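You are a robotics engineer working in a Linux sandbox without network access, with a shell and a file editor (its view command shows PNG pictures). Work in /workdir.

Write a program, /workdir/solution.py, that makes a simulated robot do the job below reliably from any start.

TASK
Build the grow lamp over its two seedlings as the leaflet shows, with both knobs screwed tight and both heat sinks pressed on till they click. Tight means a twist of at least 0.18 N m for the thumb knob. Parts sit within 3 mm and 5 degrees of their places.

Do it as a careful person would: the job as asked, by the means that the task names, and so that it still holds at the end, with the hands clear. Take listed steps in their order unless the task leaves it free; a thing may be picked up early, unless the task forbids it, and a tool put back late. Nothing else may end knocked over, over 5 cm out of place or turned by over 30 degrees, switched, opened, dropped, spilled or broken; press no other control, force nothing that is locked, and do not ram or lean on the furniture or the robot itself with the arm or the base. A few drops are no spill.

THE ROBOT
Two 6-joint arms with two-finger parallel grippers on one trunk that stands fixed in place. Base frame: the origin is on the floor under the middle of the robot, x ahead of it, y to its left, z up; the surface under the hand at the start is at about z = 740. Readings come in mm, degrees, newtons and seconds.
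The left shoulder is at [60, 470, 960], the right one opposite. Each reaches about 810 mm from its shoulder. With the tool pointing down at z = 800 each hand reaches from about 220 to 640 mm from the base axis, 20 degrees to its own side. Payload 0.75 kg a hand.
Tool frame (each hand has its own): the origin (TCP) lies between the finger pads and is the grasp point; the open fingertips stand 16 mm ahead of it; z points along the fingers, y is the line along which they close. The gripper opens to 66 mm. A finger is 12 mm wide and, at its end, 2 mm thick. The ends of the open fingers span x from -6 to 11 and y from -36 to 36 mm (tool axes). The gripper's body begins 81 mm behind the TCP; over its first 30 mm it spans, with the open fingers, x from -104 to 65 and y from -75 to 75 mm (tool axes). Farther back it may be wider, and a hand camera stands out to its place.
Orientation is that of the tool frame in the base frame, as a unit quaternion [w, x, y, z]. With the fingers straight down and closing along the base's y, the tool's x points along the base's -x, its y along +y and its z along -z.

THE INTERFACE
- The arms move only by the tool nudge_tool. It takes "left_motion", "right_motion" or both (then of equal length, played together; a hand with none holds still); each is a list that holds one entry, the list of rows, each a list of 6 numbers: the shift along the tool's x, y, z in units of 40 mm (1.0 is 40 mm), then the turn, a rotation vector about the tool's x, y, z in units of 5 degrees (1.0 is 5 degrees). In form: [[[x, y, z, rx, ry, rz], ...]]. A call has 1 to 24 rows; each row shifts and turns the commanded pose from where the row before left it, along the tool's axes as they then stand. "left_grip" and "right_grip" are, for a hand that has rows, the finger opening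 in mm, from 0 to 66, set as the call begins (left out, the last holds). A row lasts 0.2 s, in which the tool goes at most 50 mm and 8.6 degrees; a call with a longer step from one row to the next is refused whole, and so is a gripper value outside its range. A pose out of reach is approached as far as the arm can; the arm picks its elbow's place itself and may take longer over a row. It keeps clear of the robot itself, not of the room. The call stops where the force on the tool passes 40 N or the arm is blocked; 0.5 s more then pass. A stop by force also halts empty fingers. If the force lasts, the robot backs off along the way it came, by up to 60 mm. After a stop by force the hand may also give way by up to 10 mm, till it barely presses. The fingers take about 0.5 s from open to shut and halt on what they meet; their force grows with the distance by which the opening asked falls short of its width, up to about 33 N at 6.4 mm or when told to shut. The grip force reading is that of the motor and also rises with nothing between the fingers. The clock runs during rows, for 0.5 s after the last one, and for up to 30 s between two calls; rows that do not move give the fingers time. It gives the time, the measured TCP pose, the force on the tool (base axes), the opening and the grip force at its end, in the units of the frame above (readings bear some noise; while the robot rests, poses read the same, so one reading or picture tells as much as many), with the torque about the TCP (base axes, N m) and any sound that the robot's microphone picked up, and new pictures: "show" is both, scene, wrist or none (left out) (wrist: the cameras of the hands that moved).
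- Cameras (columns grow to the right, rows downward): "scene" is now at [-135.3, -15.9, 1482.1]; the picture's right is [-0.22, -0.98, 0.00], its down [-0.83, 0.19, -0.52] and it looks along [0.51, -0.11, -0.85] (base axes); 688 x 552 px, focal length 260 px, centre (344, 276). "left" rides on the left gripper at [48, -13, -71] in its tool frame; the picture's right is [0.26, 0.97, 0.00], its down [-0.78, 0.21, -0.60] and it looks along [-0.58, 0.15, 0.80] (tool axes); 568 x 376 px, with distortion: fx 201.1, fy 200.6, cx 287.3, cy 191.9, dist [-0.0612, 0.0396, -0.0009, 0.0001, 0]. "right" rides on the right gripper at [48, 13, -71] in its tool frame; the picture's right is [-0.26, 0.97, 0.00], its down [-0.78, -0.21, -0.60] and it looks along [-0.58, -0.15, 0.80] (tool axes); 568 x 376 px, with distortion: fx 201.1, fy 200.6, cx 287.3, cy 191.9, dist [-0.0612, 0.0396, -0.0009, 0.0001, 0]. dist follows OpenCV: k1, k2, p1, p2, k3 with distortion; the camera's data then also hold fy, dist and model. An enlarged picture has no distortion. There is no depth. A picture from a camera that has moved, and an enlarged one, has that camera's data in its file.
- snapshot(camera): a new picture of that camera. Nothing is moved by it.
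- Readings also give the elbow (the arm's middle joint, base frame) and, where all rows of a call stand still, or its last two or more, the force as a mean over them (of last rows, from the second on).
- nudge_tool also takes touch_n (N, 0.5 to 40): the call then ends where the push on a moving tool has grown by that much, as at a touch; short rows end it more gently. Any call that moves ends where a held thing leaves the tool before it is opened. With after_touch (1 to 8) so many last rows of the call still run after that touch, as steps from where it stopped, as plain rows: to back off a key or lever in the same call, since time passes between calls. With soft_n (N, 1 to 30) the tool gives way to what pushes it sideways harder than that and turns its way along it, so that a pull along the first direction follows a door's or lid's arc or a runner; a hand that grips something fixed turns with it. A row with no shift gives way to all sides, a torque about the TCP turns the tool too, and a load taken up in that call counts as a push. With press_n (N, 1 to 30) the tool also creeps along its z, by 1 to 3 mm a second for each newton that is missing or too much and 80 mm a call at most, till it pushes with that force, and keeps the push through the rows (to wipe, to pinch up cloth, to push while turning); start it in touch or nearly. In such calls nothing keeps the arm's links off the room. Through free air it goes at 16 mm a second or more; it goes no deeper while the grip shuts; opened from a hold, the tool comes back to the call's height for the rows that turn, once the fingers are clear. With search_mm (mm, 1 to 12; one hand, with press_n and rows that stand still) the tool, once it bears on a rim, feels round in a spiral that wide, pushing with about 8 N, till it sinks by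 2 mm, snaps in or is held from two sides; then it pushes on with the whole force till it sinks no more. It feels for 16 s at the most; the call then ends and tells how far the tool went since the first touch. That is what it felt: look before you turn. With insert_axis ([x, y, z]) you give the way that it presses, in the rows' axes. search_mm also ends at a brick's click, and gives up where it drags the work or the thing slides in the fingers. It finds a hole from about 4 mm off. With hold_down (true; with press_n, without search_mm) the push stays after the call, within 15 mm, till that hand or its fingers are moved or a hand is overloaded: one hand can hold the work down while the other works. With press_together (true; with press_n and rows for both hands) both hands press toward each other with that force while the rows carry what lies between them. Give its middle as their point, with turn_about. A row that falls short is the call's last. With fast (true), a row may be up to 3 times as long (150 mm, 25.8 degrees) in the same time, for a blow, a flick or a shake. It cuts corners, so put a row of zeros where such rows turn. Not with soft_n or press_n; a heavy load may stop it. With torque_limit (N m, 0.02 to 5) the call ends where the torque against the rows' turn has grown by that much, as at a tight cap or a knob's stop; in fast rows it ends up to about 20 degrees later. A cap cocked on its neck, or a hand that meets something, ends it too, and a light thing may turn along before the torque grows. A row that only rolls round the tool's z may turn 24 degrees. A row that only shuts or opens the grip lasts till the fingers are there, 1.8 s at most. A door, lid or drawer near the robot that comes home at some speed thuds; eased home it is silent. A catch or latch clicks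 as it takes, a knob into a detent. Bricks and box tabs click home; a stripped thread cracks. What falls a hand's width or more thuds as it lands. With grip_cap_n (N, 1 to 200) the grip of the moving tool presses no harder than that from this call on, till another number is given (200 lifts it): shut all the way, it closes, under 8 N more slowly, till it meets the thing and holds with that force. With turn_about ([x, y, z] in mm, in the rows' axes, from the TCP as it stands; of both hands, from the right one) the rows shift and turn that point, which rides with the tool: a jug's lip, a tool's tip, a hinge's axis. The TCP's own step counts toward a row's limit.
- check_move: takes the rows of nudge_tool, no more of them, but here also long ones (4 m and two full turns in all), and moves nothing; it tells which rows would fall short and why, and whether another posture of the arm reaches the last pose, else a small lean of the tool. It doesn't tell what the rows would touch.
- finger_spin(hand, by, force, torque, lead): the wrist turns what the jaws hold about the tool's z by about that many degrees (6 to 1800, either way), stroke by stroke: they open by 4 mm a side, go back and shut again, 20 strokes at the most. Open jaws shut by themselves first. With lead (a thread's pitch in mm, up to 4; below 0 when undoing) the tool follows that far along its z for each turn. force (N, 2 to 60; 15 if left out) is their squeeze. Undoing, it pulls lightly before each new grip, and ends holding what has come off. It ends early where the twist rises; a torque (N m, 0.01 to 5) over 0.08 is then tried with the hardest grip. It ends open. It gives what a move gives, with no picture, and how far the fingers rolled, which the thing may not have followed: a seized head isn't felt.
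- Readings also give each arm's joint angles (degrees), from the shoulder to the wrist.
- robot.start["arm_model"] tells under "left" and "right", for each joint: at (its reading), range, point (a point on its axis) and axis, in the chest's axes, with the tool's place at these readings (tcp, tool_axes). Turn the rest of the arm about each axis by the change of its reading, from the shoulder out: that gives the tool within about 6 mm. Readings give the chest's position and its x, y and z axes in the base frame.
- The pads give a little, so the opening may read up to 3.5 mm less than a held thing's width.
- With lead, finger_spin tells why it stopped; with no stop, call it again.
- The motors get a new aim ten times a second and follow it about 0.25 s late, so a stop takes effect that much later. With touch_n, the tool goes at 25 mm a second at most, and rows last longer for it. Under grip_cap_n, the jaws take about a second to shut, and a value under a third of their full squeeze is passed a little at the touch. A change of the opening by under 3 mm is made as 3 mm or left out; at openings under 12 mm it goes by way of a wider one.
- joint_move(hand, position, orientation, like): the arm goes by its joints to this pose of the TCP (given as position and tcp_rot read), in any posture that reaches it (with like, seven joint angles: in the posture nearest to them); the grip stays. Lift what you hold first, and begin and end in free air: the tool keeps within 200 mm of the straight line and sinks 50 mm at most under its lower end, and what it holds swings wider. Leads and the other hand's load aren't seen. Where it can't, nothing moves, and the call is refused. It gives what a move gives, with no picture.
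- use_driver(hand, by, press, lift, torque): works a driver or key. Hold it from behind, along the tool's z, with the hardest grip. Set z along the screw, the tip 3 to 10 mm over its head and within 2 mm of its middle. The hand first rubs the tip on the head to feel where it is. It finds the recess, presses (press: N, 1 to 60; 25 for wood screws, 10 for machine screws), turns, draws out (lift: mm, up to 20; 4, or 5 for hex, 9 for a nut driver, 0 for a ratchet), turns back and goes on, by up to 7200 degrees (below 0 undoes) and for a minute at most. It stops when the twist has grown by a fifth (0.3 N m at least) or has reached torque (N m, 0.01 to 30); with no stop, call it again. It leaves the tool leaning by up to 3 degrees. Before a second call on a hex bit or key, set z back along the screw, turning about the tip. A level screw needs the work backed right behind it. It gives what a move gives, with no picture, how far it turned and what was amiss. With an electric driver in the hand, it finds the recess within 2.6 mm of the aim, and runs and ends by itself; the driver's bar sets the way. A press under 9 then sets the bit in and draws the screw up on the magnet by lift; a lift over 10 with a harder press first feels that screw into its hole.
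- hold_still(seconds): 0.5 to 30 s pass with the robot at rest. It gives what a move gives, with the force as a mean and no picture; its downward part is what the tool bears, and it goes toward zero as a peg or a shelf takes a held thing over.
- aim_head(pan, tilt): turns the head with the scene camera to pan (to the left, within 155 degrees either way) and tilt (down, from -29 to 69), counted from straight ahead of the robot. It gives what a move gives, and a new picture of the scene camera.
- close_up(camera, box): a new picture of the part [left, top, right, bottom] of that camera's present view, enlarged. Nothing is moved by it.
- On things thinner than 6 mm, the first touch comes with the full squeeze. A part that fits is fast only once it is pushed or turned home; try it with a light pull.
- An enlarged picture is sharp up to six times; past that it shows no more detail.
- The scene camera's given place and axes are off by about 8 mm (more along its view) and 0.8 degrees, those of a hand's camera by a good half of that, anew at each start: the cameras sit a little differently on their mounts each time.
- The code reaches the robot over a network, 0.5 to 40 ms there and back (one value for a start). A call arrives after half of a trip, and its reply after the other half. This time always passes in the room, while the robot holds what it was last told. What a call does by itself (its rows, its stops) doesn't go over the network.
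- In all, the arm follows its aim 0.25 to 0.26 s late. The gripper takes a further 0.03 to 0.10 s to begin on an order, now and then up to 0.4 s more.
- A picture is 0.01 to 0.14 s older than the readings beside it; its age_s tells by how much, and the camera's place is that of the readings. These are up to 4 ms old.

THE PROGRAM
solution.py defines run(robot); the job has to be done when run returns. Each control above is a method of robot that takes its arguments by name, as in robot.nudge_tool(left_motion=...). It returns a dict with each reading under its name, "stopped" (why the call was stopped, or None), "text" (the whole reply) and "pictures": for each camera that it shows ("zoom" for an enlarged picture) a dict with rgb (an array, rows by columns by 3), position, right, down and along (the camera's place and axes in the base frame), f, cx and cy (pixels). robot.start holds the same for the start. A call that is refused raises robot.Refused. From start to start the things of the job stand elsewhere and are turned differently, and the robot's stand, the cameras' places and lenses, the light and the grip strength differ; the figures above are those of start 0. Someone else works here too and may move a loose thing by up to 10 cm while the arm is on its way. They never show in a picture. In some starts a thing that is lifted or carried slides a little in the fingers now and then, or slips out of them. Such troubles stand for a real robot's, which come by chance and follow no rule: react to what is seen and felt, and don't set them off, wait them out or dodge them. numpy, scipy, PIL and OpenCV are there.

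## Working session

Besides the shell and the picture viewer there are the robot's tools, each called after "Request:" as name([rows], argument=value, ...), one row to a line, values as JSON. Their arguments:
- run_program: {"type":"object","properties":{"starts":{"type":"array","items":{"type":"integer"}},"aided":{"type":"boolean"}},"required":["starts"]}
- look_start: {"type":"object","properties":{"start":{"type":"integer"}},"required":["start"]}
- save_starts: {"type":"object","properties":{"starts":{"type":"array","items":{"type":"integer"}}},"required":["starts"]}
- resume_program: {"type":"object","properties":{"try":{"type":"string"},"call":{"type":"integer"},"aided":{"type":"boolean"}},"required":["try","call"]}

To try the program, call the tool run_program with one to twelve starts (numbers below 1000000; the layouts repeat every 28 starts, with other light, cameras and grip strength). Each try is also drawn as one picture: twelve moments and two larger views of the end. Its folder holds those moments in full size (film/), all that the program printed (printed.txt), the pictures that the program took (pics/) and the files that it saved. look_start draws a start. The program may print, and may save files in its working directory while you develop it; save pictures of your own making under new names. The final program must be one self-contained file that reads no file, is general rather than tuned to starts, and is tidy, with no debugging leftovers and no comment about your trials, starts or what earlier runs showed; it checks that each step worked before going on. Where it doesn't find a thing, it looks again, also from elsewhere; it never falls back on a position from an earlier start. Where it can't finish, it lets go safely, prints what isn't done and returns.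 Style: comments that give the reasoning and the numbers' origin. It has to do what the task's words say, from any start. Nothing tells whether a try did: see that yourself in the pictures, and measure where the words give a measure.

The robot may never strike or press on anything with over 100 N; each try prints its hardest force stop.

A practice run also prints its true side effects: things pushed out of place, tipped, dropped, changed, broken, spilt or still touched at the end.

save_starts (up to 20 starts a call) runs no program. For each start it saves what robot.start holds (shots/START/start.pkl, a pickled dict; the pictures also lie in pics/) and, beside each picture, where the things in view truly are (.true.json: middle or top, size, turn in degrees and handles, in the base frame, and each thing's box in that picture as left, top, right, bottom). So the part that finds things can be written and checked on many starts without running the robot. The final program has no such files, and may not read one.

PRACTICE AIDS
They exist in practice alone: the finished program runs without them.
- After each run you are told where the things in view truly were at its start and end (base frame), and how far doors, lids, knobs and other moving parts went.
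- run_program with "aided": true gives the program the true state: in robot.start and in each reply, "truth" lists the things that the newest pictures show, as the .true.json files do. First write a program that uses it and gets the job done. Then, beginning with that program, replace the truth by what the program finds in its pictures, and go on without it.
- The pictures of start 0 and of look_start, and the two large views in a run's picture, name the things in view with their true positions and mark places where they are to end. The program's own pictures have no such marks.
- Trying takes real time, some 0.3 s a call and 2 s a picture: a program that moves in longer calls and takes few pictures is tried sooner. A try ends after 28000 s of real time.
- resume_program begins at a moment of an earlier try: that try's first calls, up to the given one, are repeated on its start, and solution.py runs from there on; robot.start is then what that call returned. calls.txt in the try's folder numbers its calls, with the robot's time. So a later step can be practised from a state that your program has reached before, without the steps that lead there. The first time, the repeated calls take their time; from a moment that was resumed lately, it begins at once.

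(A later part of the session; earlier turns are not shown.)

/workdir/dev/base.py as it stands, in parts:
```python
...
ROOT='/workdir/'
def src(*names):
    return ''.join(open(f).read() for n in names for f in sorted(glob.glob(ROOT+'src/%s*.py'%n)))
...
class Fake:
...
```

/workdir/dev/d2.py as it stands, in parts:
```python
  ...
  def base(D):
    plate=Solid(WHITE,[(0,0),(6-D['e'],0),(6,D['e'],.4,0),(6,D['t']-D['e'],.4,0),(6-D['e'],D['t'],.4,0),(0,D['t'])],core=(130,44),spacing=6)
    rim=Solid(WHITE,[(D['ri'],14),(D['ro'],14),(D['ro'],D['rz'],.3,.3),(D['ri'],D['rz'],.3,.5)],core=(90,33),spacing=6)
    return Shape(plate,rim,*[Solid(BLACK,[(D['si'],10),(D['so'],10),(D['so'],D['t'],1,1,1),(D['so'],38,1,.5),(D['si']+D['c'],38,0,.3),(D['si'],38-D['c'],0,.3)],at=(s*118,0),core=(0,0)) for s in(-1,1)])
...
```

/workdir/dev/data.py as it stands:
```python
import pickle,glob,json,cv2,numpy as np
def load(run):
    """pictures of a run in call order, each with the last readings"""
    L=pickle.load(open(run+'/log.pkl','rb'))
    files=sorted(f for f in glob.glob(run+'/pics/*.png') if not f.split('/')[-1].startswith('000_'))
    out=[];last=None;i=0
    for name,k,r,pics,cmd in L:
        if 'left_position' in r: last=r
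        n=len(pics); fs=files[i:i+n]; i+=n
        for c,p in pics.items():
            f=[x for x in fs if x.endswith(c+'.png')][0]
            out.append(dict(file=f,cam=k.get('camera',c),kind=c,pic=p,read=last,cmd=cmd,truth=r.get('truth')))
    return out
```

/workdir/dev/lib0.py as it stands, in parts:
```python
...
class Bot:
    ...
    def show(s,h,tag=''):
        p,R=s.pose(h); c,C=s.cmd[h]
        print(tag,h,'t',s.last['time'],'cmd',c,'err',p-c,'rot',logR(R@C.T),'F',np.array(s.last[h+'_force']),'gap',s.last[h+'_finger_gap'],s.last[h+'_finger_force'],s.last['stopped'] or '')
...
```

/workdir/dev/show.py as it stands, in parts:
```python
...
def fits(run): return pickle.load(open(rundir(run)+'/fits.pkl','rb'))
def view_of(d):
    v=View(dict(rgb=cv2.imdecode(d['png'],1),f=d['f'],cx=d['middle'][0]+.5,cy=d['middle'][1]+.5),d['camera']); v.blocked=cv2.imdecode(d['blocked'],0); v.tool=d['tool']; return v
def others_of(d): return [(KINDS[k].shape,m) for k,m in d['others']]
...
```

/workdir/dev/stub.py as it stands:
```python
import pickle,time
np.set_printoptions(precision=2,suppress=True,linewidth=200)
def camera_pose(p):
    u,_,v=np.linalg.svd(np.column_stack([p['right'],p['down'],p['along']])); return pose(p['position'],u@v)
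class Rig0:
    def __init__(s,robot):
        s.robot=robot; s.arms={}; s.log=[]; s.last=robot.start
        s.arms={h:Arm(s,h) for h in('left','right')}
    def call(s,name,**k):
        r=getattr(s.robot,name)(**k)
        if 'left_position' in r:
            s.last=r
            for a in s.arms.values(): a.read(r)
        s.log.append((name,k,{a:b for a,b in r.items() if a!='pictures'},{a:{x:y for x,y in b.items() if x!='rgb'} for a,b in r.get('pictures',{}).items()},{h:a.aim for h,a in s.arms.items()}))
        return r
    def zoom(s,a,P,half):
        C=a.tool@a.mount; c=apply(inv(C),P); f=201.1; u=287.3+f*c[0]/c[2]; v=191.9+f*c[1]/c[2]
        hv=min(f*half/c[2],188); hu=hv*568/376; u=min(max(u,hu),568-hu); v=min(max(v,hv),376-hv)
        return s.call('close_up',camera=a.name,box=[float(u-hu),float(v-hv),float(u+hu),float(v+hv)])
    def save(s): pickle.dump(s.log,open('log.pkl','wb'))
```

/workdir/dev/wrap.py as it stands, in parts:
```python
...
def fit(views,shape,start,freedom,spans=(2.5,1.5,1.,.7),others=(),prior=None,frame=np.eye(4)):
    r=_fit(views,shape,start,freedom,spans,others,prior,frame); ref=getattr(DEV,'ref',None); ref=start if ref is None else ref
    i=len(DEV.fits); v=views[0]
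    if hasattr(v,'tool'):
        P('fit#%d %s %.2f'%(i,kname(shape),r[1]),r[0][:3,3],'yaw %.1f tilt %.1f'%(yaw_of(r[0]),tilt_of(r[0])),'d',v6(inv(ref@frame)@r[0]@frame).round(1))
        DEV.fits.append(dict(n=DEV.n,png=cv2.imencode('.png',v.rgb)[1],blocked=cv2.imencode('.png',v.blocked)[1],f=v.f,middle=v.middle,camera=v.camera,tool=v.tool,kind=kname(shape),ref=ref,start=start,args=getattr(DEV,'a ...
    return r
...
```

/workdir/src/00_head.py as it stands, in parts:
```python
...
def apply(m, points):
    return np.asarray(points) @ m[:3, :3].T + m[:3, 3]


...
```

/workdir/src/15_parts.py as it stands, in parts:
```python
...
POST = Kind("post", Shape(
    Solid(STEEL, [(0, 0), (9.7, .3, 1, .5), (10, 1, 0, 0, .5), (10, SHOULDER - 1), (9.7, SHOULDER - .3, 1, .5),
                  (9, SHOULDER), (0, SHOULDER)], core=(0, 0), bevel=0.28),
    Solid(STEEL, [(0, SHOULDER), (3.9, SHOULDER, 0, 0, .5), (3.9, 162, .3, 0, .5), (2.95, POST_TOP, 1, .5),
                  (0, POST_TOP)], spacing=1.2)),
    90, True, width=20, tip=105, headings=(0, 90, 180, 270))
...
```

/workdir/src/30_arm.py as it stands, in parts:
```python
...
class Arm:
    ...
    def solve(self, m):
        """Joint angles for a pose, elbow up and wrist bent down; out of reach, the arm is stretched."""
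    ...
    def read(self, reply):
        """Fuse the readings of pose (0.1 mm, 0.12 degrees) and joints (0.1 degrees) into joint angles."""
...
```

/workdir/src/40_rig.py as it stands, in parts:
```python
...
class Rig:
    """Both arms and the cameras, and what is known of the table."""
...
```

View /workdir/runs/019_start0/film.png

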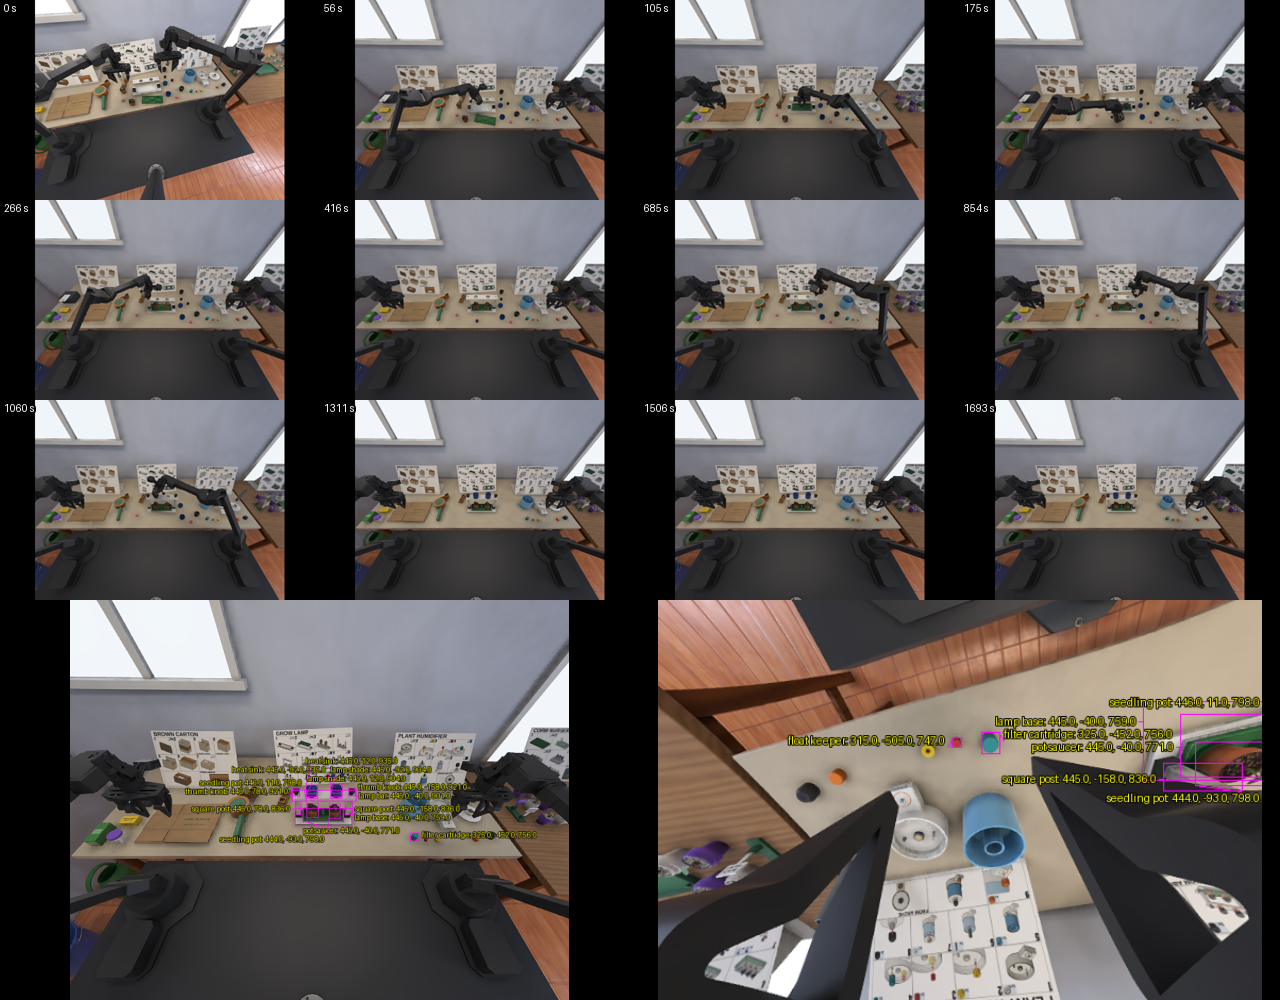

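```bash
cd /workdir && cat > dev/lag.py <<'EOF'
exec(open('/workdir/dev/base.py').read()); exec(src('15','40'))
np.set_printoptions(precision=2,suppress=True,linewidth=200)
run=sys.argv[1]; L=pickle.load(open(ROOT+'runs/%s/log.pkl'%run,'rb')); g=Rig(Fake(0)); off=int(sys.argv[2]) if len(sys.argv)>2 else 0
for i,(n,k,r,st) in enumerate(L[:-1]):
    if 'heard' in r: print(i+1+off,'heard',r['heard'])
    if 'torque_limit' in k and 'torque_limit' not in L[i+1][1]:
        j=0 if 'right_motion' in k else 1; a=g.arms[j]; q=st[j][0]; aim=L[i+1][3][j][1]
        lag=a.solve(aim)-q
        print(i+1+off,a.name[0],k['torque_limit'],'lag',lag,'T6 %.2f'%(np.radians(lag[5])*10.4),'read',r[a.name+'_torque'],r[a.name+'_finger_force'],bool(r['stopped']))
EOF
python3 dev/lag.py 019_start0; python3 dev/lag.py 017_start0 260 | cut -c1-130 | awk 'NR<6 || NR>18'; grep -A1 "step [0-9]" runs/017_start0/out.txt | cut -c1-150 | grep -v "^--" | head -24
```

```text
300 l 0.15 lag [0. 0. 0. 0. 0. 0.] T6 0.00 read [-0.23, -0.24, -0.06] 19.9 True
307 l 0.27 lag [ 0.1   0.34  0.02 -0.2  -0.25 -1.03] T6 -0.19 read [-0.09, -0.09, 0.09] 24.3 False
312 l 0.15 lag [-0.07  0.41  0.78 -0.02 -0.63 -0.99] T6 -0.18 read [-0.14, -0.13, 0.02] 18.8 False
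317 l 0.15 lag [-0.06  0.48  0.77 -0.01 -0.59 -0.89] T6 -0.16 read [-0.23, -0.16, 0.05] 19.2 False
322 l 0.15 lag [-0.13  0.33  1.1   0.14 -0.77 -1.09] T6 -0.20 read [-0.26, -0.24, 0.02] 19.5 False
328 l 0.15 lag [-0.03  0.08  1.37  0.11 -1.05 -0.95] T6 -0.17 read [0.09, 0.04, 0.04] 19.4 False
334 l 0.15 lag [ 0.  0. -0.  0.  0.  0.] T6 0.00 read [0.06, 0.04, -0.03] 19.0 True
341 l 0.27 lag [-0.08  0.54  0.01 -0.    0.12 -0.96] T6 -0.17 read [-0.4, -0.33, 0.06] 24.5 False
347 l 0.15 lag [-0.    0.97 -0.73  0.07  0.65 -0.81] T6 -0.15 read [-0.06, -0.21, 0.05] 18.3 False
352 l 0.15 lag [-0.06  0.6   0.41  0.1  -0.3  -0.69] T6 -0.13 read [0.1, -0.03, 0.08] 19.0 False
357 l 0.15 lag [-0.11  0.55  0.78  0.   -0.48 -1.16] T6 -0.21 read [0.15, -0.04, 0.05] 18.7 False
364 l 0.15 lag [ 0.  0.  0. -0. -0.  0.] T6 0.00 read [-0.18, -0.14, -0.26] 18.3 True
369 l 0.27 lag [ 0. -0.  0.  0. -0.  0.] T6 0.00 read [-0.03, -0.14, 0.01] 24.9 True
403 r 0.15 lag [ 0.39  0.28  0.26 -0.57 -0.39  0.54] T6 0.10 read [-0.09, 0.32, 0.02] 20.3 False
409 r 0.15 lag [ 0.47 -0.05  0.19 -0.55 -0.48  1.2 ] T6 0.22 read [-0.08, 0.11, 0.07] 18.1 False
415 r 0.15 lag [ 0.49  0.19 -0.04 -0.48 -0.25  1.  ] T6 0.18 read [0.21, -0.02, 0.04] 18.9 False
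422 r 0.15 lag [ 0.55  0.14  0.15 -0.56 -0.58  0.76] T6 0.14 read [0.22, 0.04, 0.08] 18.3 False
428 r 0.15 lag [ 0.61  0.23  0.44 -0.54 -0.8   0.77] T6 0.14 read [0.15, -0.23, 0.07] 18.0 False
434 r 0.15 lag [ 0.69  0.34 -0.02 -0.54 -0.7   0.72] T6 0.13 read [0.25, -0.08, 0.06] 17.8 False
441 r 0.15 lag [ 0.65  0.38  0.   -0.43 -0.65  0.69] T6 0.12 read [0.03, -0.41, 0.09] 19.5 False
446 r 0.15 lag [ 0.66  0.49  0.23 -0.4  -1.1   1.23] T6 0.22 read [-0.12, 0.38, 0.18] 18.8 False
451 r 0.15 lag [ 0.65  0.7  -0.16 -0.43 -0.74  1.99] T6 0.36 read [0.03, -0.16, 0.35] 18.8 False
456 r 0.15 lag [ 0.6   0.7   0.13 -0.29 -0.94  1.89] T6 0.34 read [-0.25, 0.02, 0.29] 18.3 False
460 r 0.15 lag [ 0. -0.  0. -0.  0.  0.] T6 0.00 read [0.02, -0.1, -0.26] 19.2 True
467 r 0.27 lag [ 0.56  0.65 -0.32  0.86 -0.51  2.57] T6 0.47 read [-0.32, 0.42, 0.34] 25.8 False
472 r 0.15 lag [-0. -0.  0. -0. -0.  0.] T6 0.00 read [-0.21, 0.22, -0.12] 19.2 True
477 r 0.27 lag [-0.12  0.47 -0.35  0.07  0.05  2.49] T6 0.45 read [-0.06, 0.06, 0.46] 24.0 False
481 r 0.15 lag [ 0. -0.  0.  0. -0. -0.] T6 -0.00 read [-0.14, -0.01, -0.26] 18.7 True
486 r 0.27 lag [-0.05  0.64 -0.24  0.12  0.08  2.76] T6 0.50 read [-0.13, 0.24, 0.32] 24.9 False
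490 r 0.15 lag [-0.  0. -0. -0.  0.  0.] T6 0.00 read [-0.03, -0.05, -0.13] 18.8 True
495 r 0.27 lag [-0.29  0.54 -0.42  0.11  0.23  1.86] T6 0.34 read [0.24, -0.11, 0.32] 24.2 False
500 r 0.15 lag [ 0.03  0.73 -0.49  0.08  0.06  1.37] T6 0.25 read [0.09, -0.29, 0.23] 18.8 False
505 r 0.15 lag [ 0.09  0.84 -0.55 -0.01 -0.05  1.46] T6 0.27 read [-0.21, 0.28, 0.21] 19.2 False
509 r 0.15 lag [-0.  0. -0.  0.  0. -0.] T6 -0.00 read [-0.05, -0.01, -0.14] 18.6 True
513 r 0.27 lag [ 0.  0. -0. -0.  0.  0.] T6 0.00 read [0.02, 0.06, -0.05] 24.4 True
653 heard snap
698 heard snap
285 r 0.1 lag [-0.2   0.31 -0.27 -0.07  0.33  0.58] T6 0.11 read [0.05, -0.04, 0.11] 11.6 False
291 r 0.1 lag [-0. -0.  0.  0. -0. -0.] T6 -0.00 read [0.17, -0.23, -0.13] 8.3 True
299 r 0.3 lag [ 0.14 -2.88 -0.07  0.15 -0.51  0.35] T6 0.06 read [0.12, -0.03, 0.08] 19.4 False
352 l 0.1 lag [-0.2   0.58 -0.02 -0.34 -0.33 -0.34] T6 -0.06 read [-0.2, -0.15, 0.06] 11.7 False
358 l 0.1 lag [-0.19  0.62  0.23 -0.35 -0.5  -0.31] T6 -0.06 read [-0.09, -0.04, 0.03] 9.5 False
 439   782 step 2 tool [449.61  77.26 927.79] yaw -153.8 gap 25.7 17.3 F [15.6, -17.1, 0.0] T [0.22, 0.2, 0.34]
 439   782        ([453.0, 81.0, 922.0], -83.0, 3)
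 440   782 step 4 tool [449.7   77.36 927.89] yaw -155.5 gap 25.7 18.2 F [11.4, -13.6, -3.5] T [0.18, 0.22, 0.38]
 440   782        ([453.0, 81.0, 922.0], -84.0, 3)
 441   783 step 6 tool [449.72  77.76 927.82] yaw -157.6 gap 25.7 18.3 F [1.1, -3.2, -9.5] T [-0.22, -0.28, 0.37]
 441   783        ([453.0, 81.0, 922.0], -86.0, 3)
 442   784 step 8 tool [448.01  78.15 928.4 ] yaw -159.4 gap 25.7 17.7 F [-8.7, 6.3, -16.3] T [-0.13, -0.08, 0.37]
 442   784        ([452.0, 81.0, 922.0], -88.0, 2)
 443   785 step 10 tool [449.31  77.46 931.11] yaw -161.6 gap 26.0 18.4 F [-11.4, 9.5, -16.8] T [-0.02, 0.02, 0.42]
 443   785        ([453.0, 80.0, 925.0], -89.0, 2)
 444   786 step 12 tool [449.92  77.96 931.21] yaw -163.3 gap 26.0 18.2 F [6.5, -8.2, -7.3] T [0.24, 0.1, 0.46]
 444   786        ([454.0, 80.0, 925.0], -90.0, 2)
 445   787 step 14 tool [449.6   78.07 929.32] yaw -165.0 gap 26.0 18.0 F [9.5, -9.6, -6.2] T [0.21, 0.35, 0.5]
 445   787        ([454.0, 80.0, 923.0], -92.0, 2)
 446   788 step 16 tool [449.9   78.28 929.5 ] yaw -166.8 gap 26.0 18.9 F [-2.7, 3.5, -10.5] T [0.14, 0.0, 0.57]
 446   788        ([454.0, 80.0, 923.0], -94.0, 2)
 447   789 step 18 tool [449.72  77.44 930.02] yaw -170.4 gap 25.5 19.4 F [4.1, -4.8, -7.2] T [-0.12, 0.08, 0.27]
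 447   789        ([455.0, 79.0, 924.0], -94.0, 1)
 448   790 step 20 tool [448.83  77.25 930.33] yaw -172.7 gap 25.0 17.5 F [4.1, -5.5, -7.3] T [-0.12, -0.17, 0.06]
 448   790        ([454.0, 78.0, 924.0], -93.0, 1)
 449   791 step 22 tool [448.12  76.65 930.42] yaw -174.6 gap 24.7 17.3 F [2.4, -2.9, -6.7] T [-0.3, 0.0, 0.13]
 449   791        ([454.0, 77.0, 924.0], -94.0, 1)
 450   793 step 24 tool [448.62  76.76 930.52] yaw -176.9 gap 24.4 19.2 F [2.0, -4.7, -6.7] T [-0.14, -0.08, 0.1]
 450   793        ([455.0, 77.0, 924.0], -94.0, 1)
```

```bash
cd /workdir && for s in 2 3 5; do echo == $s; awk '/mount bar/{f=1} f' runs/019_start$s/out.txt | cut -c1-175 | head -$([ $s = 2 ] && echo 48 || echo 36); done
```

```text
== 2
 231   350 mount bar place[443 -21 895]
 231   350   plan bar[575  -8 740] place[443 -21 895] -> (14.79,L,(180,20,115),place[443 -21 895],(180,20,115))
 231   350   pick L bar[575  -8 740] (180,20,115)
 234   360     fit#71 bar 0.91 [576.49 -10.04 739.49] yaw 91.5 tilt 0.2 d [-1.9 -1.  -0.5  0.2 -0.  -0. ]
 235   361     line z776.6 err [ 1.12 -2.65  1.68] [-0.12 -0.4   0.17] F [16.0, -8.5, -3.5] 65.9
 236   362     settle 1 err [ 0.14  0.23 -0.18] [ 0.07 -0.04  0.03]
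 237   364     line z762.1 err [ 2.21 -1.48  0.79] [-0.05 -0.04 -0.  ] F [-9.9, 5.3, 2.8] 65.9
 240   366     settle 3 err [-0.47  0.08 -0.06] [ 0.22  0.43 -0.08]
 241   368     grip (0, 200, 4) 51.8 32.7
 242   369     line z787.5 err [ -2.24   2.69 -10.93] [0.8  0.82 0.02] F [3.9, -2.3, -7.3] 51.8
 242   369   put L place[443 -21 895] (180,20,115)
 244   372     fit#72 bar 0.87 [492.77 -16.22 920.49] yaw 91.0 tilt 2.1 d [-1.6  0.2 -0.4  0.1 -1.   0.2]
 245   372     fit#73 post 0.85 [441.28  97.86 755.47] yaw 179.4 tilt 0.3 d [-0.7 -1.1 -0.2 -0.1 -0.  -0.1]
 246   372     fit#74 post 0.89 [ 443.57 -135.88  754.25] yaw -0.4 tilt 0.4 d [0.5 2.4 0.1 0.  0.1 0.3]
 246   372     lower L place[443 -19 895] [442.4 100.8 913.1]
 248   376       line z943.1 err [0.17 0.21 2.59] [ 0.12 -0.48  0.06] F [-6.9, 5.3, -2.6] 51.8
 252   379       settle 4 err [-0.16  0.23 -0.82] [ 0.47 -0.09  0.01]
 253   380       line z931.1 err [ 1.18 -1.56  5.78] [-0.39 -0.38  0.1 ] F [2.0, -1.5, 7.8] 51.8
 254   385       stir 0.8 err [ 2.12 -1.51  6.16] [-0.55 -0.62  0.28] F [-5.9, 4.2, 1.4]
 255   390       stir 1.5 err [ 2.61 -1.83  6.24] [-0.48 -0.8   0.07] F [-5.0, 3.7, 2.1]
 256   395       stir 2.3 err [ 1.71 -0.59  6.14] [-0.5  -0.69  0.02] F [-5.4, 4.0, 1.5]
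 257   396       line z942.0 err [-0.4   0.29 -3.71] [ 0.31  0.09 -0.21] F [0.4, 0.2, -7.1] 51.8
 257   396     -> False
 259   398     fit#75 bar 0.89 [493.55 -16.6  926.74] yaw 90.7 tilt 1.1 d [ 0.1 -0.1  0.1  0.  -0.7 -0.1]
 260   398     fit#76 post 0.87 [441.06  98.21 755.71] yaw 179.4 tilt 0.4 d [ 0.3  0.2  0.2 -0.2  0.   0. ]
 261   398     fit#77 post 0.87 [ 443.39 -135.92  754.44] yaw -0.3 tilt 0.4 d [-0.2  0.   0.2 -0.   0.   0.1]
 261   398     lower L place[443 -19 895] [442.  100.6 913.2]
 263   402       line z943.2 err [ 0.32 -0.    0.16] [0.15 0.1  0.22] F [8.3, -5.6, -3.7] 51.8
 267   405       settle 4 err [0.24 0.09 1.73] [0.11 0.07 0.1 ]
 268   406       line z931.2 err [ 0.74 -2.36  6.38] [-0.68 -0.31  0.03] F [1.9, -1.4, 8.9] 51.8
 269   411       stir 0.8 err [ 2.07 -0.8   5.97] [-0.42 -0.44  0.  ] F [-4.2, 3.6, 1.2]
 270   416       stir 1.5 err [ 1.42 -1.64  6.11] [-0.53 -0.53 -0.26] F [-0.7, 1.0, 3.8]
 271   421       stir 2.3 err [ 3.09 -1.78  6.42] [-0.56 -0.81 -0.12] F [-0.4, 0.8, 3.6]
 272   422       line z942.0 err [-0.2   0.7  -3.63] [ 0.3   0.24 -0.05] F [-0.7, -0.2, -7.1] 51.8
 272   422     -> False
 274   424     fit#78 bar 0.89 [493.68 -16.47 925.74] yaw 90.5 tilt 1.2 d [-0.1  0.  -0.  -0.1 -0.6 -0. ]
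 275   424     fit#79 post 0.85 [441.35  98.45 755.49] yaw 179.3 tilt 0.4 d [-0.2 -0.1 -0.2 -0.   0.  -0.1]
 276   424     fit#80 post 0.90 [ 443.65 -135.21  754.33] yaw -0.3 tilt 0.4 d [ 0.2  0.7 -0.1 -0.  -0.  -0. ]
 276   424     lower L place[443 -19 895] [442.2 101.2 913. ]
 278   428       line z943.0 err [1.28 0.81 1.54] [-0.06 -0.15  0.05] F [11.8, -7.9, -1.7] 51.8
 280   429       settle 2 err [ 0.02 -0.06  1.05] [-0.03  0.03  0.08]
 281   431       line z931.0 err [ 0.05 -2.12  6.33] [-0.57 -0.05  0.05] F [3.0, -1.6, 7.5] 51.8
 282   436       stir 0.8 err [ 0.37 -1.76  6.47] [-0.61 -0.41 -0.04] F [-3.6, 3.6, 3.2]
 283   441       stir 1.5 err [ 1.41 -1.83  6.17] [-0.43 -0.5   0.24] F [-6.7, 4.7, 0.7]
 284   446       stir 2.3 err [ 0.71 -1.76  6.4 ] [-0.56 -0.41  0.16] F [-2.2, 2.3, 4.8]
 285   447       line z941.8 err [-1.13  1.15 -4.83] [ 0.39  0.25 -0.06] F [-0.3, 0.2, -6.7] 51.8
 285   447     -> False
 287   449     fit#81 bar 0.91 [494.   -16.54 929.71] yaw 91.0 tilt 0.7 d [ 0.1  0.   0.1  0.  -0.4 -0. ]
== 3
 167   255 mount bar place[432 105 895]
 167   255   plan bar[565 130 740] place[432 105 895] -> (5.80,L,(180,10,0),place[432 105 895],(180,10,0))
 167   255   pick L bar[565 130 740] (180,10,0)
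 169   261     fit#79 bar 0.91 [566.27 129.21 739.79] yaw 88.4 tilt 0.0 d [-0.6 -0.8 -0.2 -0.1 -0.  -0.1]
 170   262     line z776.6 err [0.73 0.39 1.56] [-0.06 -0.21  0.12] F [-10.2, 6.0, 2.5] 66.0
 170   262     settle 0 err [0.73 0.39 3.56] [-0.06 -0.21  0.12]
 171   264     line z762.1 err [ 0.25 -0.94 -0.25] [-0.19 -0.17  0.15] F [-9.6, 5.3, 2.7] 66.0
 175   267     settle 4 err [ 0.22  0.1  -0.78] [-0.07 -0.54  0.46]
 176   268     grip (0, 200, 4) 51.3 32.8
 177   270     line z787.8 err [-1.01  0.88 -3.71] [ 0.44  0.45 -0.19] F [6.9, -3.0, -5.5] 51.3
 177   270   put L place[432 105 895] (180,10,0)
 179   273     fit#80 bar 0.86 [483.9  123.93 929.76] yaw 81.1 tilt 0.6 d [-0.5 -0.3 -0.3 -0.1  0.3 -0.1]
 180   273     fit#81 post 0.00 [448.5  221.89 753.66] yaw 82.5 tilt 0.4 d [-0. -0.  0.  0.  0.  0.]
 181   273     fit#82 post 0.00 [448.5  221.89 753.66] yaw 82.5 tilt 0.4 d [-0. -0.  0.  0.  0.  0.]
 181   273     find_lamp
 191   285     fit#83 bar 0.87 [485.22 120.69 930.85] yaw 81.3 tilt 0.6 d [ 0.   0.1  0.1 -0.1 -0.  -0. ]
 192   285     fit#84 post 0.00 [448.5  221.89 753.66] yaw 82.5 tilt 0.4 d [-0. -0.  0.  0.  0.  0.]
 193   285     fit#85 post 0.00 [448.5  221.89 753.66] yaw 82.5 tilt 0.4 d [-0. -0.  0.  0.  0.  0.]
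 193   285     find_lamp
 203   296     fit#86 bar 0.87 [487.41 121.11 928.76] yaw 81.6 tilt 0.5 d [-0.1  0.  -0.  -0.1  0.  -0. ]
 204   296     fit#87 post 0.00 [448.5  221.89 753.66] yaw 82.5 tilt 0.4 d [-0. -0.  0.  0.  0.  0.]
 205   296     fit#88 post 0.00 [448.5  221.89 753.66] yaw 82.5 tilt 0.4 d [-0. -0.  0.  0.  0.  0.]
 205   296     find_lamp
 215   308     fit#89 bar 0.88 [483.81 119.59 928.51] yaw 81.6 tilt 1.0 d [ 0.  -0.1  0.   0.   0.   0. ]
 216   308     fit#90 post 0.00 [448.5  221.89 753.66] yaw 82.5 tilt 0.4 d [-0. -0.  0.  0.  0.  0.]
 217   308     fit#91 post 0.00 [448.5  221.89 753.66] yaw 82.5 tilt 0.4 d [-0. -0.  0.  0.  0.  0.]
 217   308     find_lamp
 227   319     fit#92 bar 0.87 [484.34 119.64 923.19] yaw 81.5 tilt 1.4 d [ 0.   0.  -4.8 -0.1 -0.5 -0. ]
 228   319     fit#93 post 0.00 [448.5  221.89 753.66] yaw 82.5 tilt 0.4 d [-0. -0.  0.  0.  0.  0.]
 229   319     fit#94 post 0.00 [448.5  221.89 753.66] yaw 82.5 tilt 0.4 d [-0. -0.  0.  0.  0.  0.]
 229   319     find_lamp
 237   324     TROUBLE the bar does not go in
 237   324   recover
 239   329     line z1068.7 err [-0.73 -1.16 -1.67] [ 0.58 -0.11 -0.42] F [-2.0, 0.5, -5.5] 66.0
 240   331     line z1069.1 err [-0.1  -0.26  0.2 ] [-0.04 -0.52  0.07] F [-3.4, -0.6, -7.8] 51.3
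 240   331     survey None
== 5
 191   296 mount bar place[433 -79 895]
 191   296   plan bar[569 -89 740] place[433 -79 895] -> (9.59,R,(0,30,0),place[433 -79 895],(0,30,0))
 191   296   pick R bar[569 -89 740] (0,30,0)
 193   302     fit#66 bar 0.91 [569.66 -90.24 740.63] yaw 94.2 tilt 0.1 d [-1.3 -1.   0.6  0.1  0.   0. ]
 194   303     line z777.5 err [-1.08 -0.16 -3.9 ] [-0.21  0.26 -0.08] F [6.3, 3.3, 2.4] 66.0
 194   303     settle 0 err [-1.08 -0.16 -1.9 ] [-0.21  0.26 -0.08]
 195   304     line z763.0 err [0.34 0.05 1.87] [-0.18  0.02  0.06] F [-15.9, -8.8, 4.8] 66.0
 197   306     settle 2 err [ 0.22 -0.04  0.2 ] [ 0.52  0.   -0.43]
 198   307     grip (0, 200, 4) 51.5 27.1
 199   309     line z789.3 err [-1.63 -2.99 -9.16] [-0.88  0.43  0.14] F [15.9, 8.8, -7.0] 51.5
 199   309   put R place[433 -79 895] (0,30,0)
 201   313     fit#67 bar 0.91 [ 380.91 -107.87  930.2 ] yaw 88.5 tilt 0.6 d [ 0.7 -0.2  0.6  0.1  0.  -0.1]
 202   313     fit#68 post 0.80 [436.6   35.3  754.11] yaw 89.3 tilt 0.3 d [-2.3  0.1 -1.6  0.   0.  -0. ]
 203   313     fit#69 post 0.00 [ 431.76 -197.68  753.85] yaw 88.4 tilt 0.5 d [ 0.  0.  0. -0.  0.  0.]
 204   313     fit#70 post 0.00 [ 431.76 -197.68  753.85] yaw 88.4 tilt 0.5 d [ 0.  0.  0. -0.  0.  0.]
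 204   313     find_lamp
 214   324     fit#71 bar 0.26 [383.58 -82.52 927.63] yaw 88.4 tilt 4.3 d [ 2.5  0.1 -2.   0.  -3.4 -0.2]
 214   324     fit#72 bar 0.92 [383.54 -79.13 920.29] yaw 88.5 tilt 1.2 d [-0.3 -0.  -9.3  0.1 -0.3 -0.1]
 215   324     fit#73 post 0.89 [437.19  37.98 753.61] yaw 89.2 tilt 0.3 d [ 2.7 -0.9 -0.5  0.1  0.  -0.1]
 216   324     fit#74 post 0.00 [ 431.76 -197.68  753.85] yaw 88.4 tilt 0.5 d [ 0.  0.  0. -0.  0.  0.]
 217   324     fit#75 post 0.00 [ 431.76 -197.68  753.85] yaw 88.4 tilt 0.5 d [ 0.  0.  0. -0.  0.  0.]
 217   324     find_lamp
 218   328       !! nudge_tool stopped in row 14 (right hand): the held thing left the tool; the commanded pose is now the measured one ['stopped in row 14 (right hand): the h
 218   328       TROUBLE the bar slipped out of the fingers
 218   328   recover
 220   332     line z1073.0 err [ 0.17  0.17 -0.97] [ 0.35 -0.38  0.37] F [-4.0, -0.1, -4.5] 0.0
 221   332     grip (52.0,) 52.1 0.1
 222   334     line z1069.4 err [-0.29 -2.64 -1.42] [-1.27 -0.15  0.14] F [-4.1, 0.2, -5.1] 52.1
 222   334     survey [ 278.89 -444.46 1006.71]
 231   339       stock#3 gone (knob[ 349 -415  740]) new (knob[ 362 -456  740]) missing (bar)
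 233   344       fit#76 bar 0.35 [ 339.38 -366.04  740.  ] yaw 25.7 tilt 0.0 d [-3.2  0.7 -0.  -0.  -0.  -4.3]
 233   344       fit#77 bar 0.33 [ 440.83 -317.12  740.  ] yaw 25.7 tilt 0.0 d [ 4.  -4.8  0.  -0.  -0.  -4.3]
 233   344       fit#78 bar 0.43 [ 255.92 -406.29  740.  ] yaw 25.8 tilt 0.0 d [ 9.5  4.6 -0.  -0.   0.  -4.2]
 233   344       fit#79 bar 0.14 [ 324.8  -252.87  740.  ] yaw 139.4 tilt 0.0 d [13.6  5.1  0.  -0.   0.   9.4]
 233   344       fit#80 bar 0.15 [ 463.24 -411.59  740.  ] yaw 124.3 tilt 0.0 d [ 5.3  1.1  0.   0.   0.  -5.7]
 233   344       stock#4 gone () new () missing (bar)
```

```bash
cd /workdir && for s in 0 2 3 5; do echo == $s; grep "miss \|TROUBLE\|stir\|-> False" runs/019_start$s/out.txt | cut -c1-150 | head -$([ $s = 0 ] && echo 20 || echo 8); done; awk '/mount post/{f++} f==2' runs/019_start2/out.txt | cut -c1-170 | head -32; cat dev/show.py
```

```text
== 0
  68   115     miss [-0.97  0.99  0.88] tilt 1.3 true ([444.0, -40.0, 771.0], -90.0, 0)
  94   151     miss [ 0.13 -2.65 -1.83] tilt 0.7 true ([446.0, 11.0, 798.0], 63.0, 0)
  97   157   -> False
 116   186     miss [ 0.87 -2.16 -0.21] tilt 0.4 true ([298.0, -1.0, 780.0], -166.0, 0)
 140   223     miss [-0.61  1.41  0.07] tilt 0.4 true ([444.0, -93.0, 798.0], 178.0, 0)
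 151   239   -> False
 177   276     miss [-0.82  0.15  0.52] tilt 0.5 true ([445.0, 78.0, 836.0], 180.0, 0)
 197   305     miss [ 0.46 -2.55  1.8 ] tilt 0.2 true ([338.0, -42.0, 822.0], -151.0, 0)
 223   342     miss [-0.35 -0.16 -0.48] tilt 0.0 true ([445.0, -158.0, 836.0], -180.0, 0)
 248   372     miss [ 2.04 -0.62  0.12] tilt 0.1 true ([446.0, -39.0, 901.0], -90.0, 0)
 274   408     miss [1.1  2.19 0.83] tilt 0.2 true ([297.0, 2.0, 753.0], 126.0, 0)
 377   655     miss [ 0.27  0.08 -0.71] tilt 0.4 true ([445.0, 78.0, 921.0], -124.0, 0)
 520  1030     miss [0.32 0.7  0.35] tilt 0.2 true ([445.0, -158.0, 922.0], -156.0, 0)
 546  1065     miss [ 0.31 -0.36 -1.14] tilt 0.3 true ([445.0, 12.0, 904.0], -11.0, 0)
 569  1098       stir 0.8 err [1.6  3.23 4.41] [ 0.81 -0.6  -0.1 ] F [3.6, 3.5, -1.5]
 570  1103       stir 1.5 err [2.72 2.31 4.37] [ 0.5  -0.87 -0.02] F [14.2, 14.7, 4.2]
 571  1108       stir 2.3 err [1.87 2.7  4.3 ] [ 0.77 -0.58 -0.07] F [14.7, 14.5, 4.4]
 572  1110     -> False
 585  1124     miss [ 0.24 -0.56 -1.6 ] tilt 0.3 true ([445.0, -93.0, 904.0], 166.0, 0)
 609  1156     miss [ 0.77 -0.32  0.67] tilt 1.1 true ([446.0, 13.0, 928.0], 5.0, 0)
== 2
  56   100   -> False
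  78   127     miss [0.05 0.17 0.77] tilt 1.1 true ([440.0, -19.0, 771.0], -89.0, 0)
 103   163     miss [-1.08  2.48 -2.34] tilt 1.3 true ([438.0, 34.0, 798.0], 62.0, 0)
 129   196     miss [-0.11 -1.02 -2.27] tilt 0.1 true ([439.0, -70.0, 798.0], -40.0, 0)
 149   231       miss [ 0.82  0.57 -0.45] tilt 0.6 true ([297.0, 3.0, 755.0], 59.0, 0)
 149   231 -> False
 180   277     miss [-0.46  0.67  0.79] tilt 0.3 true ([438.0, 99.0, 836.0], 1.0, 0)
 182   281   -> False
== 3
  68   124       stir 0.8 err [ 0.6  -0.62  2.29] [-0.1  -0.28 -0.03] F [-8.2, 7.7, -0.3]
  73   129     miss [-0.98 -1.11  0.3 ] tilt 0.1 true ([437.0, 106.0, 771.0], 83.0, 0)
  92   157     miss [0.16 1.38 1.05] tilt 0.6 true ([444.0, 158.0, 798.0], -87.0, 0)
 112   186     miss [-0.17  0.73  0.69] tilt 0.5 true ([431.0, 54.0, 798.0], -23.0, 0)
 135   216     miss [ 0.22 -0.05 -1.43] tilt 0.4 true ([452.0, 224.0, 836.0], -98.0, 0)
 145   223   -> False
 167   255     miss [-0.69  0.68  0.44] tilt 0.0 true ([421.0, -10.0, 836.0], -98.0, 0)
 237   324     TROUBLE the bar does not go in
== 5
  62   112       stir 0.8 err [1.54 1.34 4.75] [ 0.22 -0.07  0.06] F [6.8, 6.8, 1.6]
  63   117       stir 1.5 err [1.6  1.46 4.73] [ 0.47 -0.19 -0.03] F [7.7, 7.3, -1.1]
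  64   122       stir 2.3 err [1.64 0.85 4.34] [ 0.27 -0.25 -0.08] F [7.8, 9.2, -0.5]
  68   126     miss [ 1.06 -1.32  0.  ] tilt 0.1 true ([436.0, -81.0, 771.0], -92.0, 0)
  94   158     miss [-0.84  2.14 -0.53] tilt 0.4 true ([436.0, -29.0, 798.0], -143.0, 0)
 120   191     miss [ 0.5  -0.91 -0.72] tilt 0.2 true ([434.0, -132.0, 798.0], 30.0, 0)
 138   224       stir 0.8 err [ 0.84  1.16 -1.16] [ 0.13 -0.11 -0.1 ] F [2.8, -2.4, 2.4]
 144   230     miss [-0.32 -0.02  1.  ] tilt 0.3 true ([439.0, 37.0, 836.0], -92.0, 0)
 180   277 mount post place[ 444 -139  755]
 180   277   plan post[583 220 750] place[ 444 -139  755] -> (7.76,L,(270,5,0),spot[360   0 740],(270,5,0))
 180   277   pick L post[583 220 750] (270,5,0)
 182   281     fit#63 post 0.82 [587.12 218.66 751.  ] yaw 115.7 tilt 0.4 d [-3.1 -2.8  1.   0.4 -0.   0.5]
 182   281   -> False
 182   281   plan post[587 219 751] place[ 444 -139  755] -> (8.53,L,(270,10,0),spot[360   0 740],(270,10,0))
 182   281   pick L post[587 219 751] (270,10,0)
 184   286     fit#64 post 0.83 [586.55 218.06 751.06] yaw 115.3 tilt 0.5 d [-0.3  0.8  0.1  0.1  0.1 -0.4]
 185   287     line z937.9 err [-0.66 -1.63 -0.06] [-0.49 -0.09 -0.24] F [6.2, -3.5, -2.8] 40.0
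 186   288     settle 1 err [ 0.4   1.03 -0.6 ] [ 0.28 -0.09  0.22]
 187   290     line z876.9 err [-0.81 -0.42  2.9 ] [-0.13  0.15 -0.03] F [1.6, -0.8, 3.3] 40.0
 190   292     settle 3 err [ 0.27 -0.56  0.68] [-0.17 -0.45 -0.31]
 191   294     grip (0, 200, 4) 19.2 33.4
 192   295     line z906.1 err [ 0.63 -1.46 -0.32] [-0.28  0.07  0.15] F [0.9, -0.1, -6.0] 18.9
 192   295   put L spot[360   0 740] (270,10,0)
 195   302     fit#65 post 0.90 [361.09  -1.13 758.94] yaw 44.8 tilt 0.7 d [-0.5  0.6 -1.6  0.4  0.1  0.1]
 195   302     lower L spot[360   0 740] [358.    2.4 866.6]
 197   304       line z872.6 err [ 0.44  1.47 -1.79] [ 0.38 -0.24 -0.23] F [-3.5, 4.5, 0.0] 18.9
 198   305       settle 1 err [-0.29  0.11  0.52] [ 0.2  -0.18  0.2 ]
 199   306       line z864.6 err [-0.85 -1.74  3.05] [-0.19  0.15  0.22] F [1.8, -3.5, 10.5] 18.9
 199   306   let_go L post
 201   308     grip (40,) 40.0 0.0
 202   310     line z938.7 err [ 0.49 -0.85 -0.24] [-0.23  0.14  0.21] F [0.0, -0.6, -5.0] 40.0
 203   310     fit#66 post 0.88 [358.58  -1.26 740.88] yaw 44.1 tilt 0.3 d [ 0.2  0.8 -0.2  0.3 -0.3 -1.1]
 203   310   sits L post[359  -1 741] spot[360   0 740] -> True
 203   310     miss [-1.9   0.11  0.88] tilt 0.3 true ([357.0, 0.0, 822.0], -135.0, 0)
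 203   310   plan post[359  -1 741] place[ 444 -139  755] -> (0.51,R,(0,0,0),place[ 444 -139  755],(270,0,0))
 203   310   pick R post[359  -1 741] (0,0,0)
 206   320     fit#67 post 0.92 [358.25  -2.42 741.62] yaw 44.8 tilt 0.1 d [-1.  -0.6  0.7 -0.1 -0.   0.7]
 207   321     line z927.6 err [-2.99  1.36 -0.54] [-0.15 -0.12  0.27] F [10.8, 16.0, 0.8] 40.0
 208   322     settle 1 err [-0.08  0.24 -2.03] [ 0.04 -0.18  0.16]
 209   324     line z866.6 err [-0.83 -2.42 -0.31] [-0.36  0.31 -0.02] F [1.1, 1.6, 2.7] 40.0
# show.py run i j k... : overlays of fits
exec(open('/workdir/dev/base.py').read()); exec(src('15'))
KINDS={k.name:k for k in (BASE,SAUCER,BAR,POST,POT,SHADE,MODULE,KNOB,SINK,HOLDER)}
def rundir(r): return sorted(glob.glob(ROOT+'runs/%s*'%r))[0]
def fits(run): return pickle.load(open(rundir(run)+'/fits.pkl','rb'))
def view_of(d):
    v=View(dict(rgb=cv2.imdecode(d['png'],1),f=d['f'],cx=d['middle'][0]+.5,cy=d['middle'][1]+.5),d['camera']); v.blocked=cv2.imdecode(d['blocked'],0); v.tool=d['tool']; return v
def others_of(d): return [(KINDS[k].shape,m) for k,m in d['others']]
def picture(d,m=None,label='',crop=False):
    im=draw(view_of(d),[(KINDS[d['kind']].shape,d['result'][0] if m is None else m)],2,.6,others_of(d),crop); cv2.putText(im,label,(5,30),0,1,(0,0,255),2); return im
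def grid_sheet(ims,cols=3,w=500,name='a'):
    h=w*376//568; S=np.zeros((-(-len(ims)//cols)*h,cols*w,3),np.uint8)
    for i,im in enumerate(ims):
        s=min(w/im.shape[1],h/im.shape[0]); im=cv2.resize(im,None,fx=s,fy=s,interpolation=cv2.INTER_AREA)[:h,:w]; S[i//cols*h:i//cols*h+im.shape[0],i%cols*w:i%cols*w+im.shape[1]]=im
    cv2.imwrite(ROOT+'pics/%s.png'%name,S)
if __name__=='__main__':
    F=fits(sys.argv[1]); I=list(map(int,sys.argv[2:])); ims=[picture(F[i],label='%d %.2f'%(i,F[i]['result'][1])) for i in I]
    grid_sheet(ims,*((2,720) if len(I)<=4 else (3,500)))
```

```bash
cd /workdir && cat > dev/t4.py <<'EOF'
exec(open('/workdir/dev/show.py').read().split("if __name__")[0])
np.set_printoptions(precision=2,suppress=True,linewidth=200)
F=fits(sys.argv[1])
for i,d in enumerate(F):
    if d['kind']=='post' and d['result'][0][2,3]>752.5 and d['result'][0][2,3]<757 and i>=int(sys.argv[2]):
        m,s,c=d['result']; R=(m@d['frame'])[:3,:3]
        m2,s2,c2=fit([view_of(d)],POST.shape,m,(3,3,1.5,3,3,2),(1.5,1,.7),others_of(d),frame=d['frame'])
        print(i,d['n'],'%.2f'%s,'tip',apply(m,(0,0,164)),'sd',np.sqrt(np.diag(R@c[:3,:3]@R.T)),'free: tip',apply(m2,(0,0,164)),'lean',m2[:2,2]*57.3,'cam',d['camera'][:3,3].round())
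EOF
python3 dev/t4.py 019_start2 58; python3 dev/show.py 019_start2 72 73 74 79 80 81; grep "miss " runs/019_start2/out.txt | tail -1
```

```text
62 180 0.91 tip [441.51  96.83 919.71] sd [0.66 0.37 0.8 ] free: tip [441.53  96.84 919.67] lean [0.33 0.18] cam [ 391.   84. 1025.]
70 231 0.88 tip [ 444.25 -138.76  918.18] sd [0.6  0.38 0.8 ] free: tip [ 444.27 -138.76  918.14] lean [ 0.36 -0.15] cam [ 395. -123. 1025.]
73 245 0.85 tip [442.22  97.96 919.47] sd [0.22 0.41 0.41] free: tip [442.25  97.97 919.5 ] lean [ 0.27 -0.27] cam [480. 173. 995.]
74 246 0.89 tip [ 444.74 -136.32  918.25] sd [0.19 1.47 0.41] free: tip [ 444.77 -136.01  918.33] lean [0.43 0.24] cam [480. 173. 995.]
76 260 0.87 tip [441.95  97.74 919.71] sd [0.23 0.42 0.42] free: tip [441.99  97.8  919.79] lean [ 0.26 -0.34] cam [481. 174. 996.]
77 261 0.87 tip [ 444.57 -136.3   918.44] sd [0.2  1.5  0.42] free: tip [ 444.59 -136.01  918.51] lean [0.41 0.27] cam [481. 174. 996.]
79 275 0.85 tip [442.16  97.85 919.48] sd [0.2  0.36 0.36] free: tip [442.16  97.85 919.49] lean [ 0.26 -0.3 ] cam [482. 175. 995.]
80 276 0.90 tip [ 444.8  -135.56  918.32] sd [0.2  1.53 0.42] free: tip [ 444.73 -136.11  918.17] lean [0.42 0.19] cam [482. 175. 995.]
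82 288 0.87 tip [442.11  97.81 919.72] sd [0.2  0.39 0.39] free: tip [442.13  97.84 919.76] lean [ 0.24 -0.31] cam [480. 176. 997.]
83 289 0.88 tip [ 444.59 -136.49  918.39] sd [0.19 1.51 0.43] free: tip [ 444.64 -136.16  918.47] lean [0.43 0.19] cam [480. 176. 997.]
85 303 0.87 tip [442.    97.66 919.78] sd [0.2  0.38 0.39] free: tip [442.03  97.7  919.82] lean [ 0.23 -0.34] cam [481. 175. 998.]
86 304 0.87 tip [ 444.42 -135.78  918.69] sd [0.22 1.68 0.47] free: tip [ 444.35 -136.29  918.54] lean [0.43 0.43] cam [481. 175. 998.]
 231   350     miss [ 0.49  0.19 -0.87] tilt 0.4 true ([441.0, -137.0, 836.0], -180.0, 0)
```

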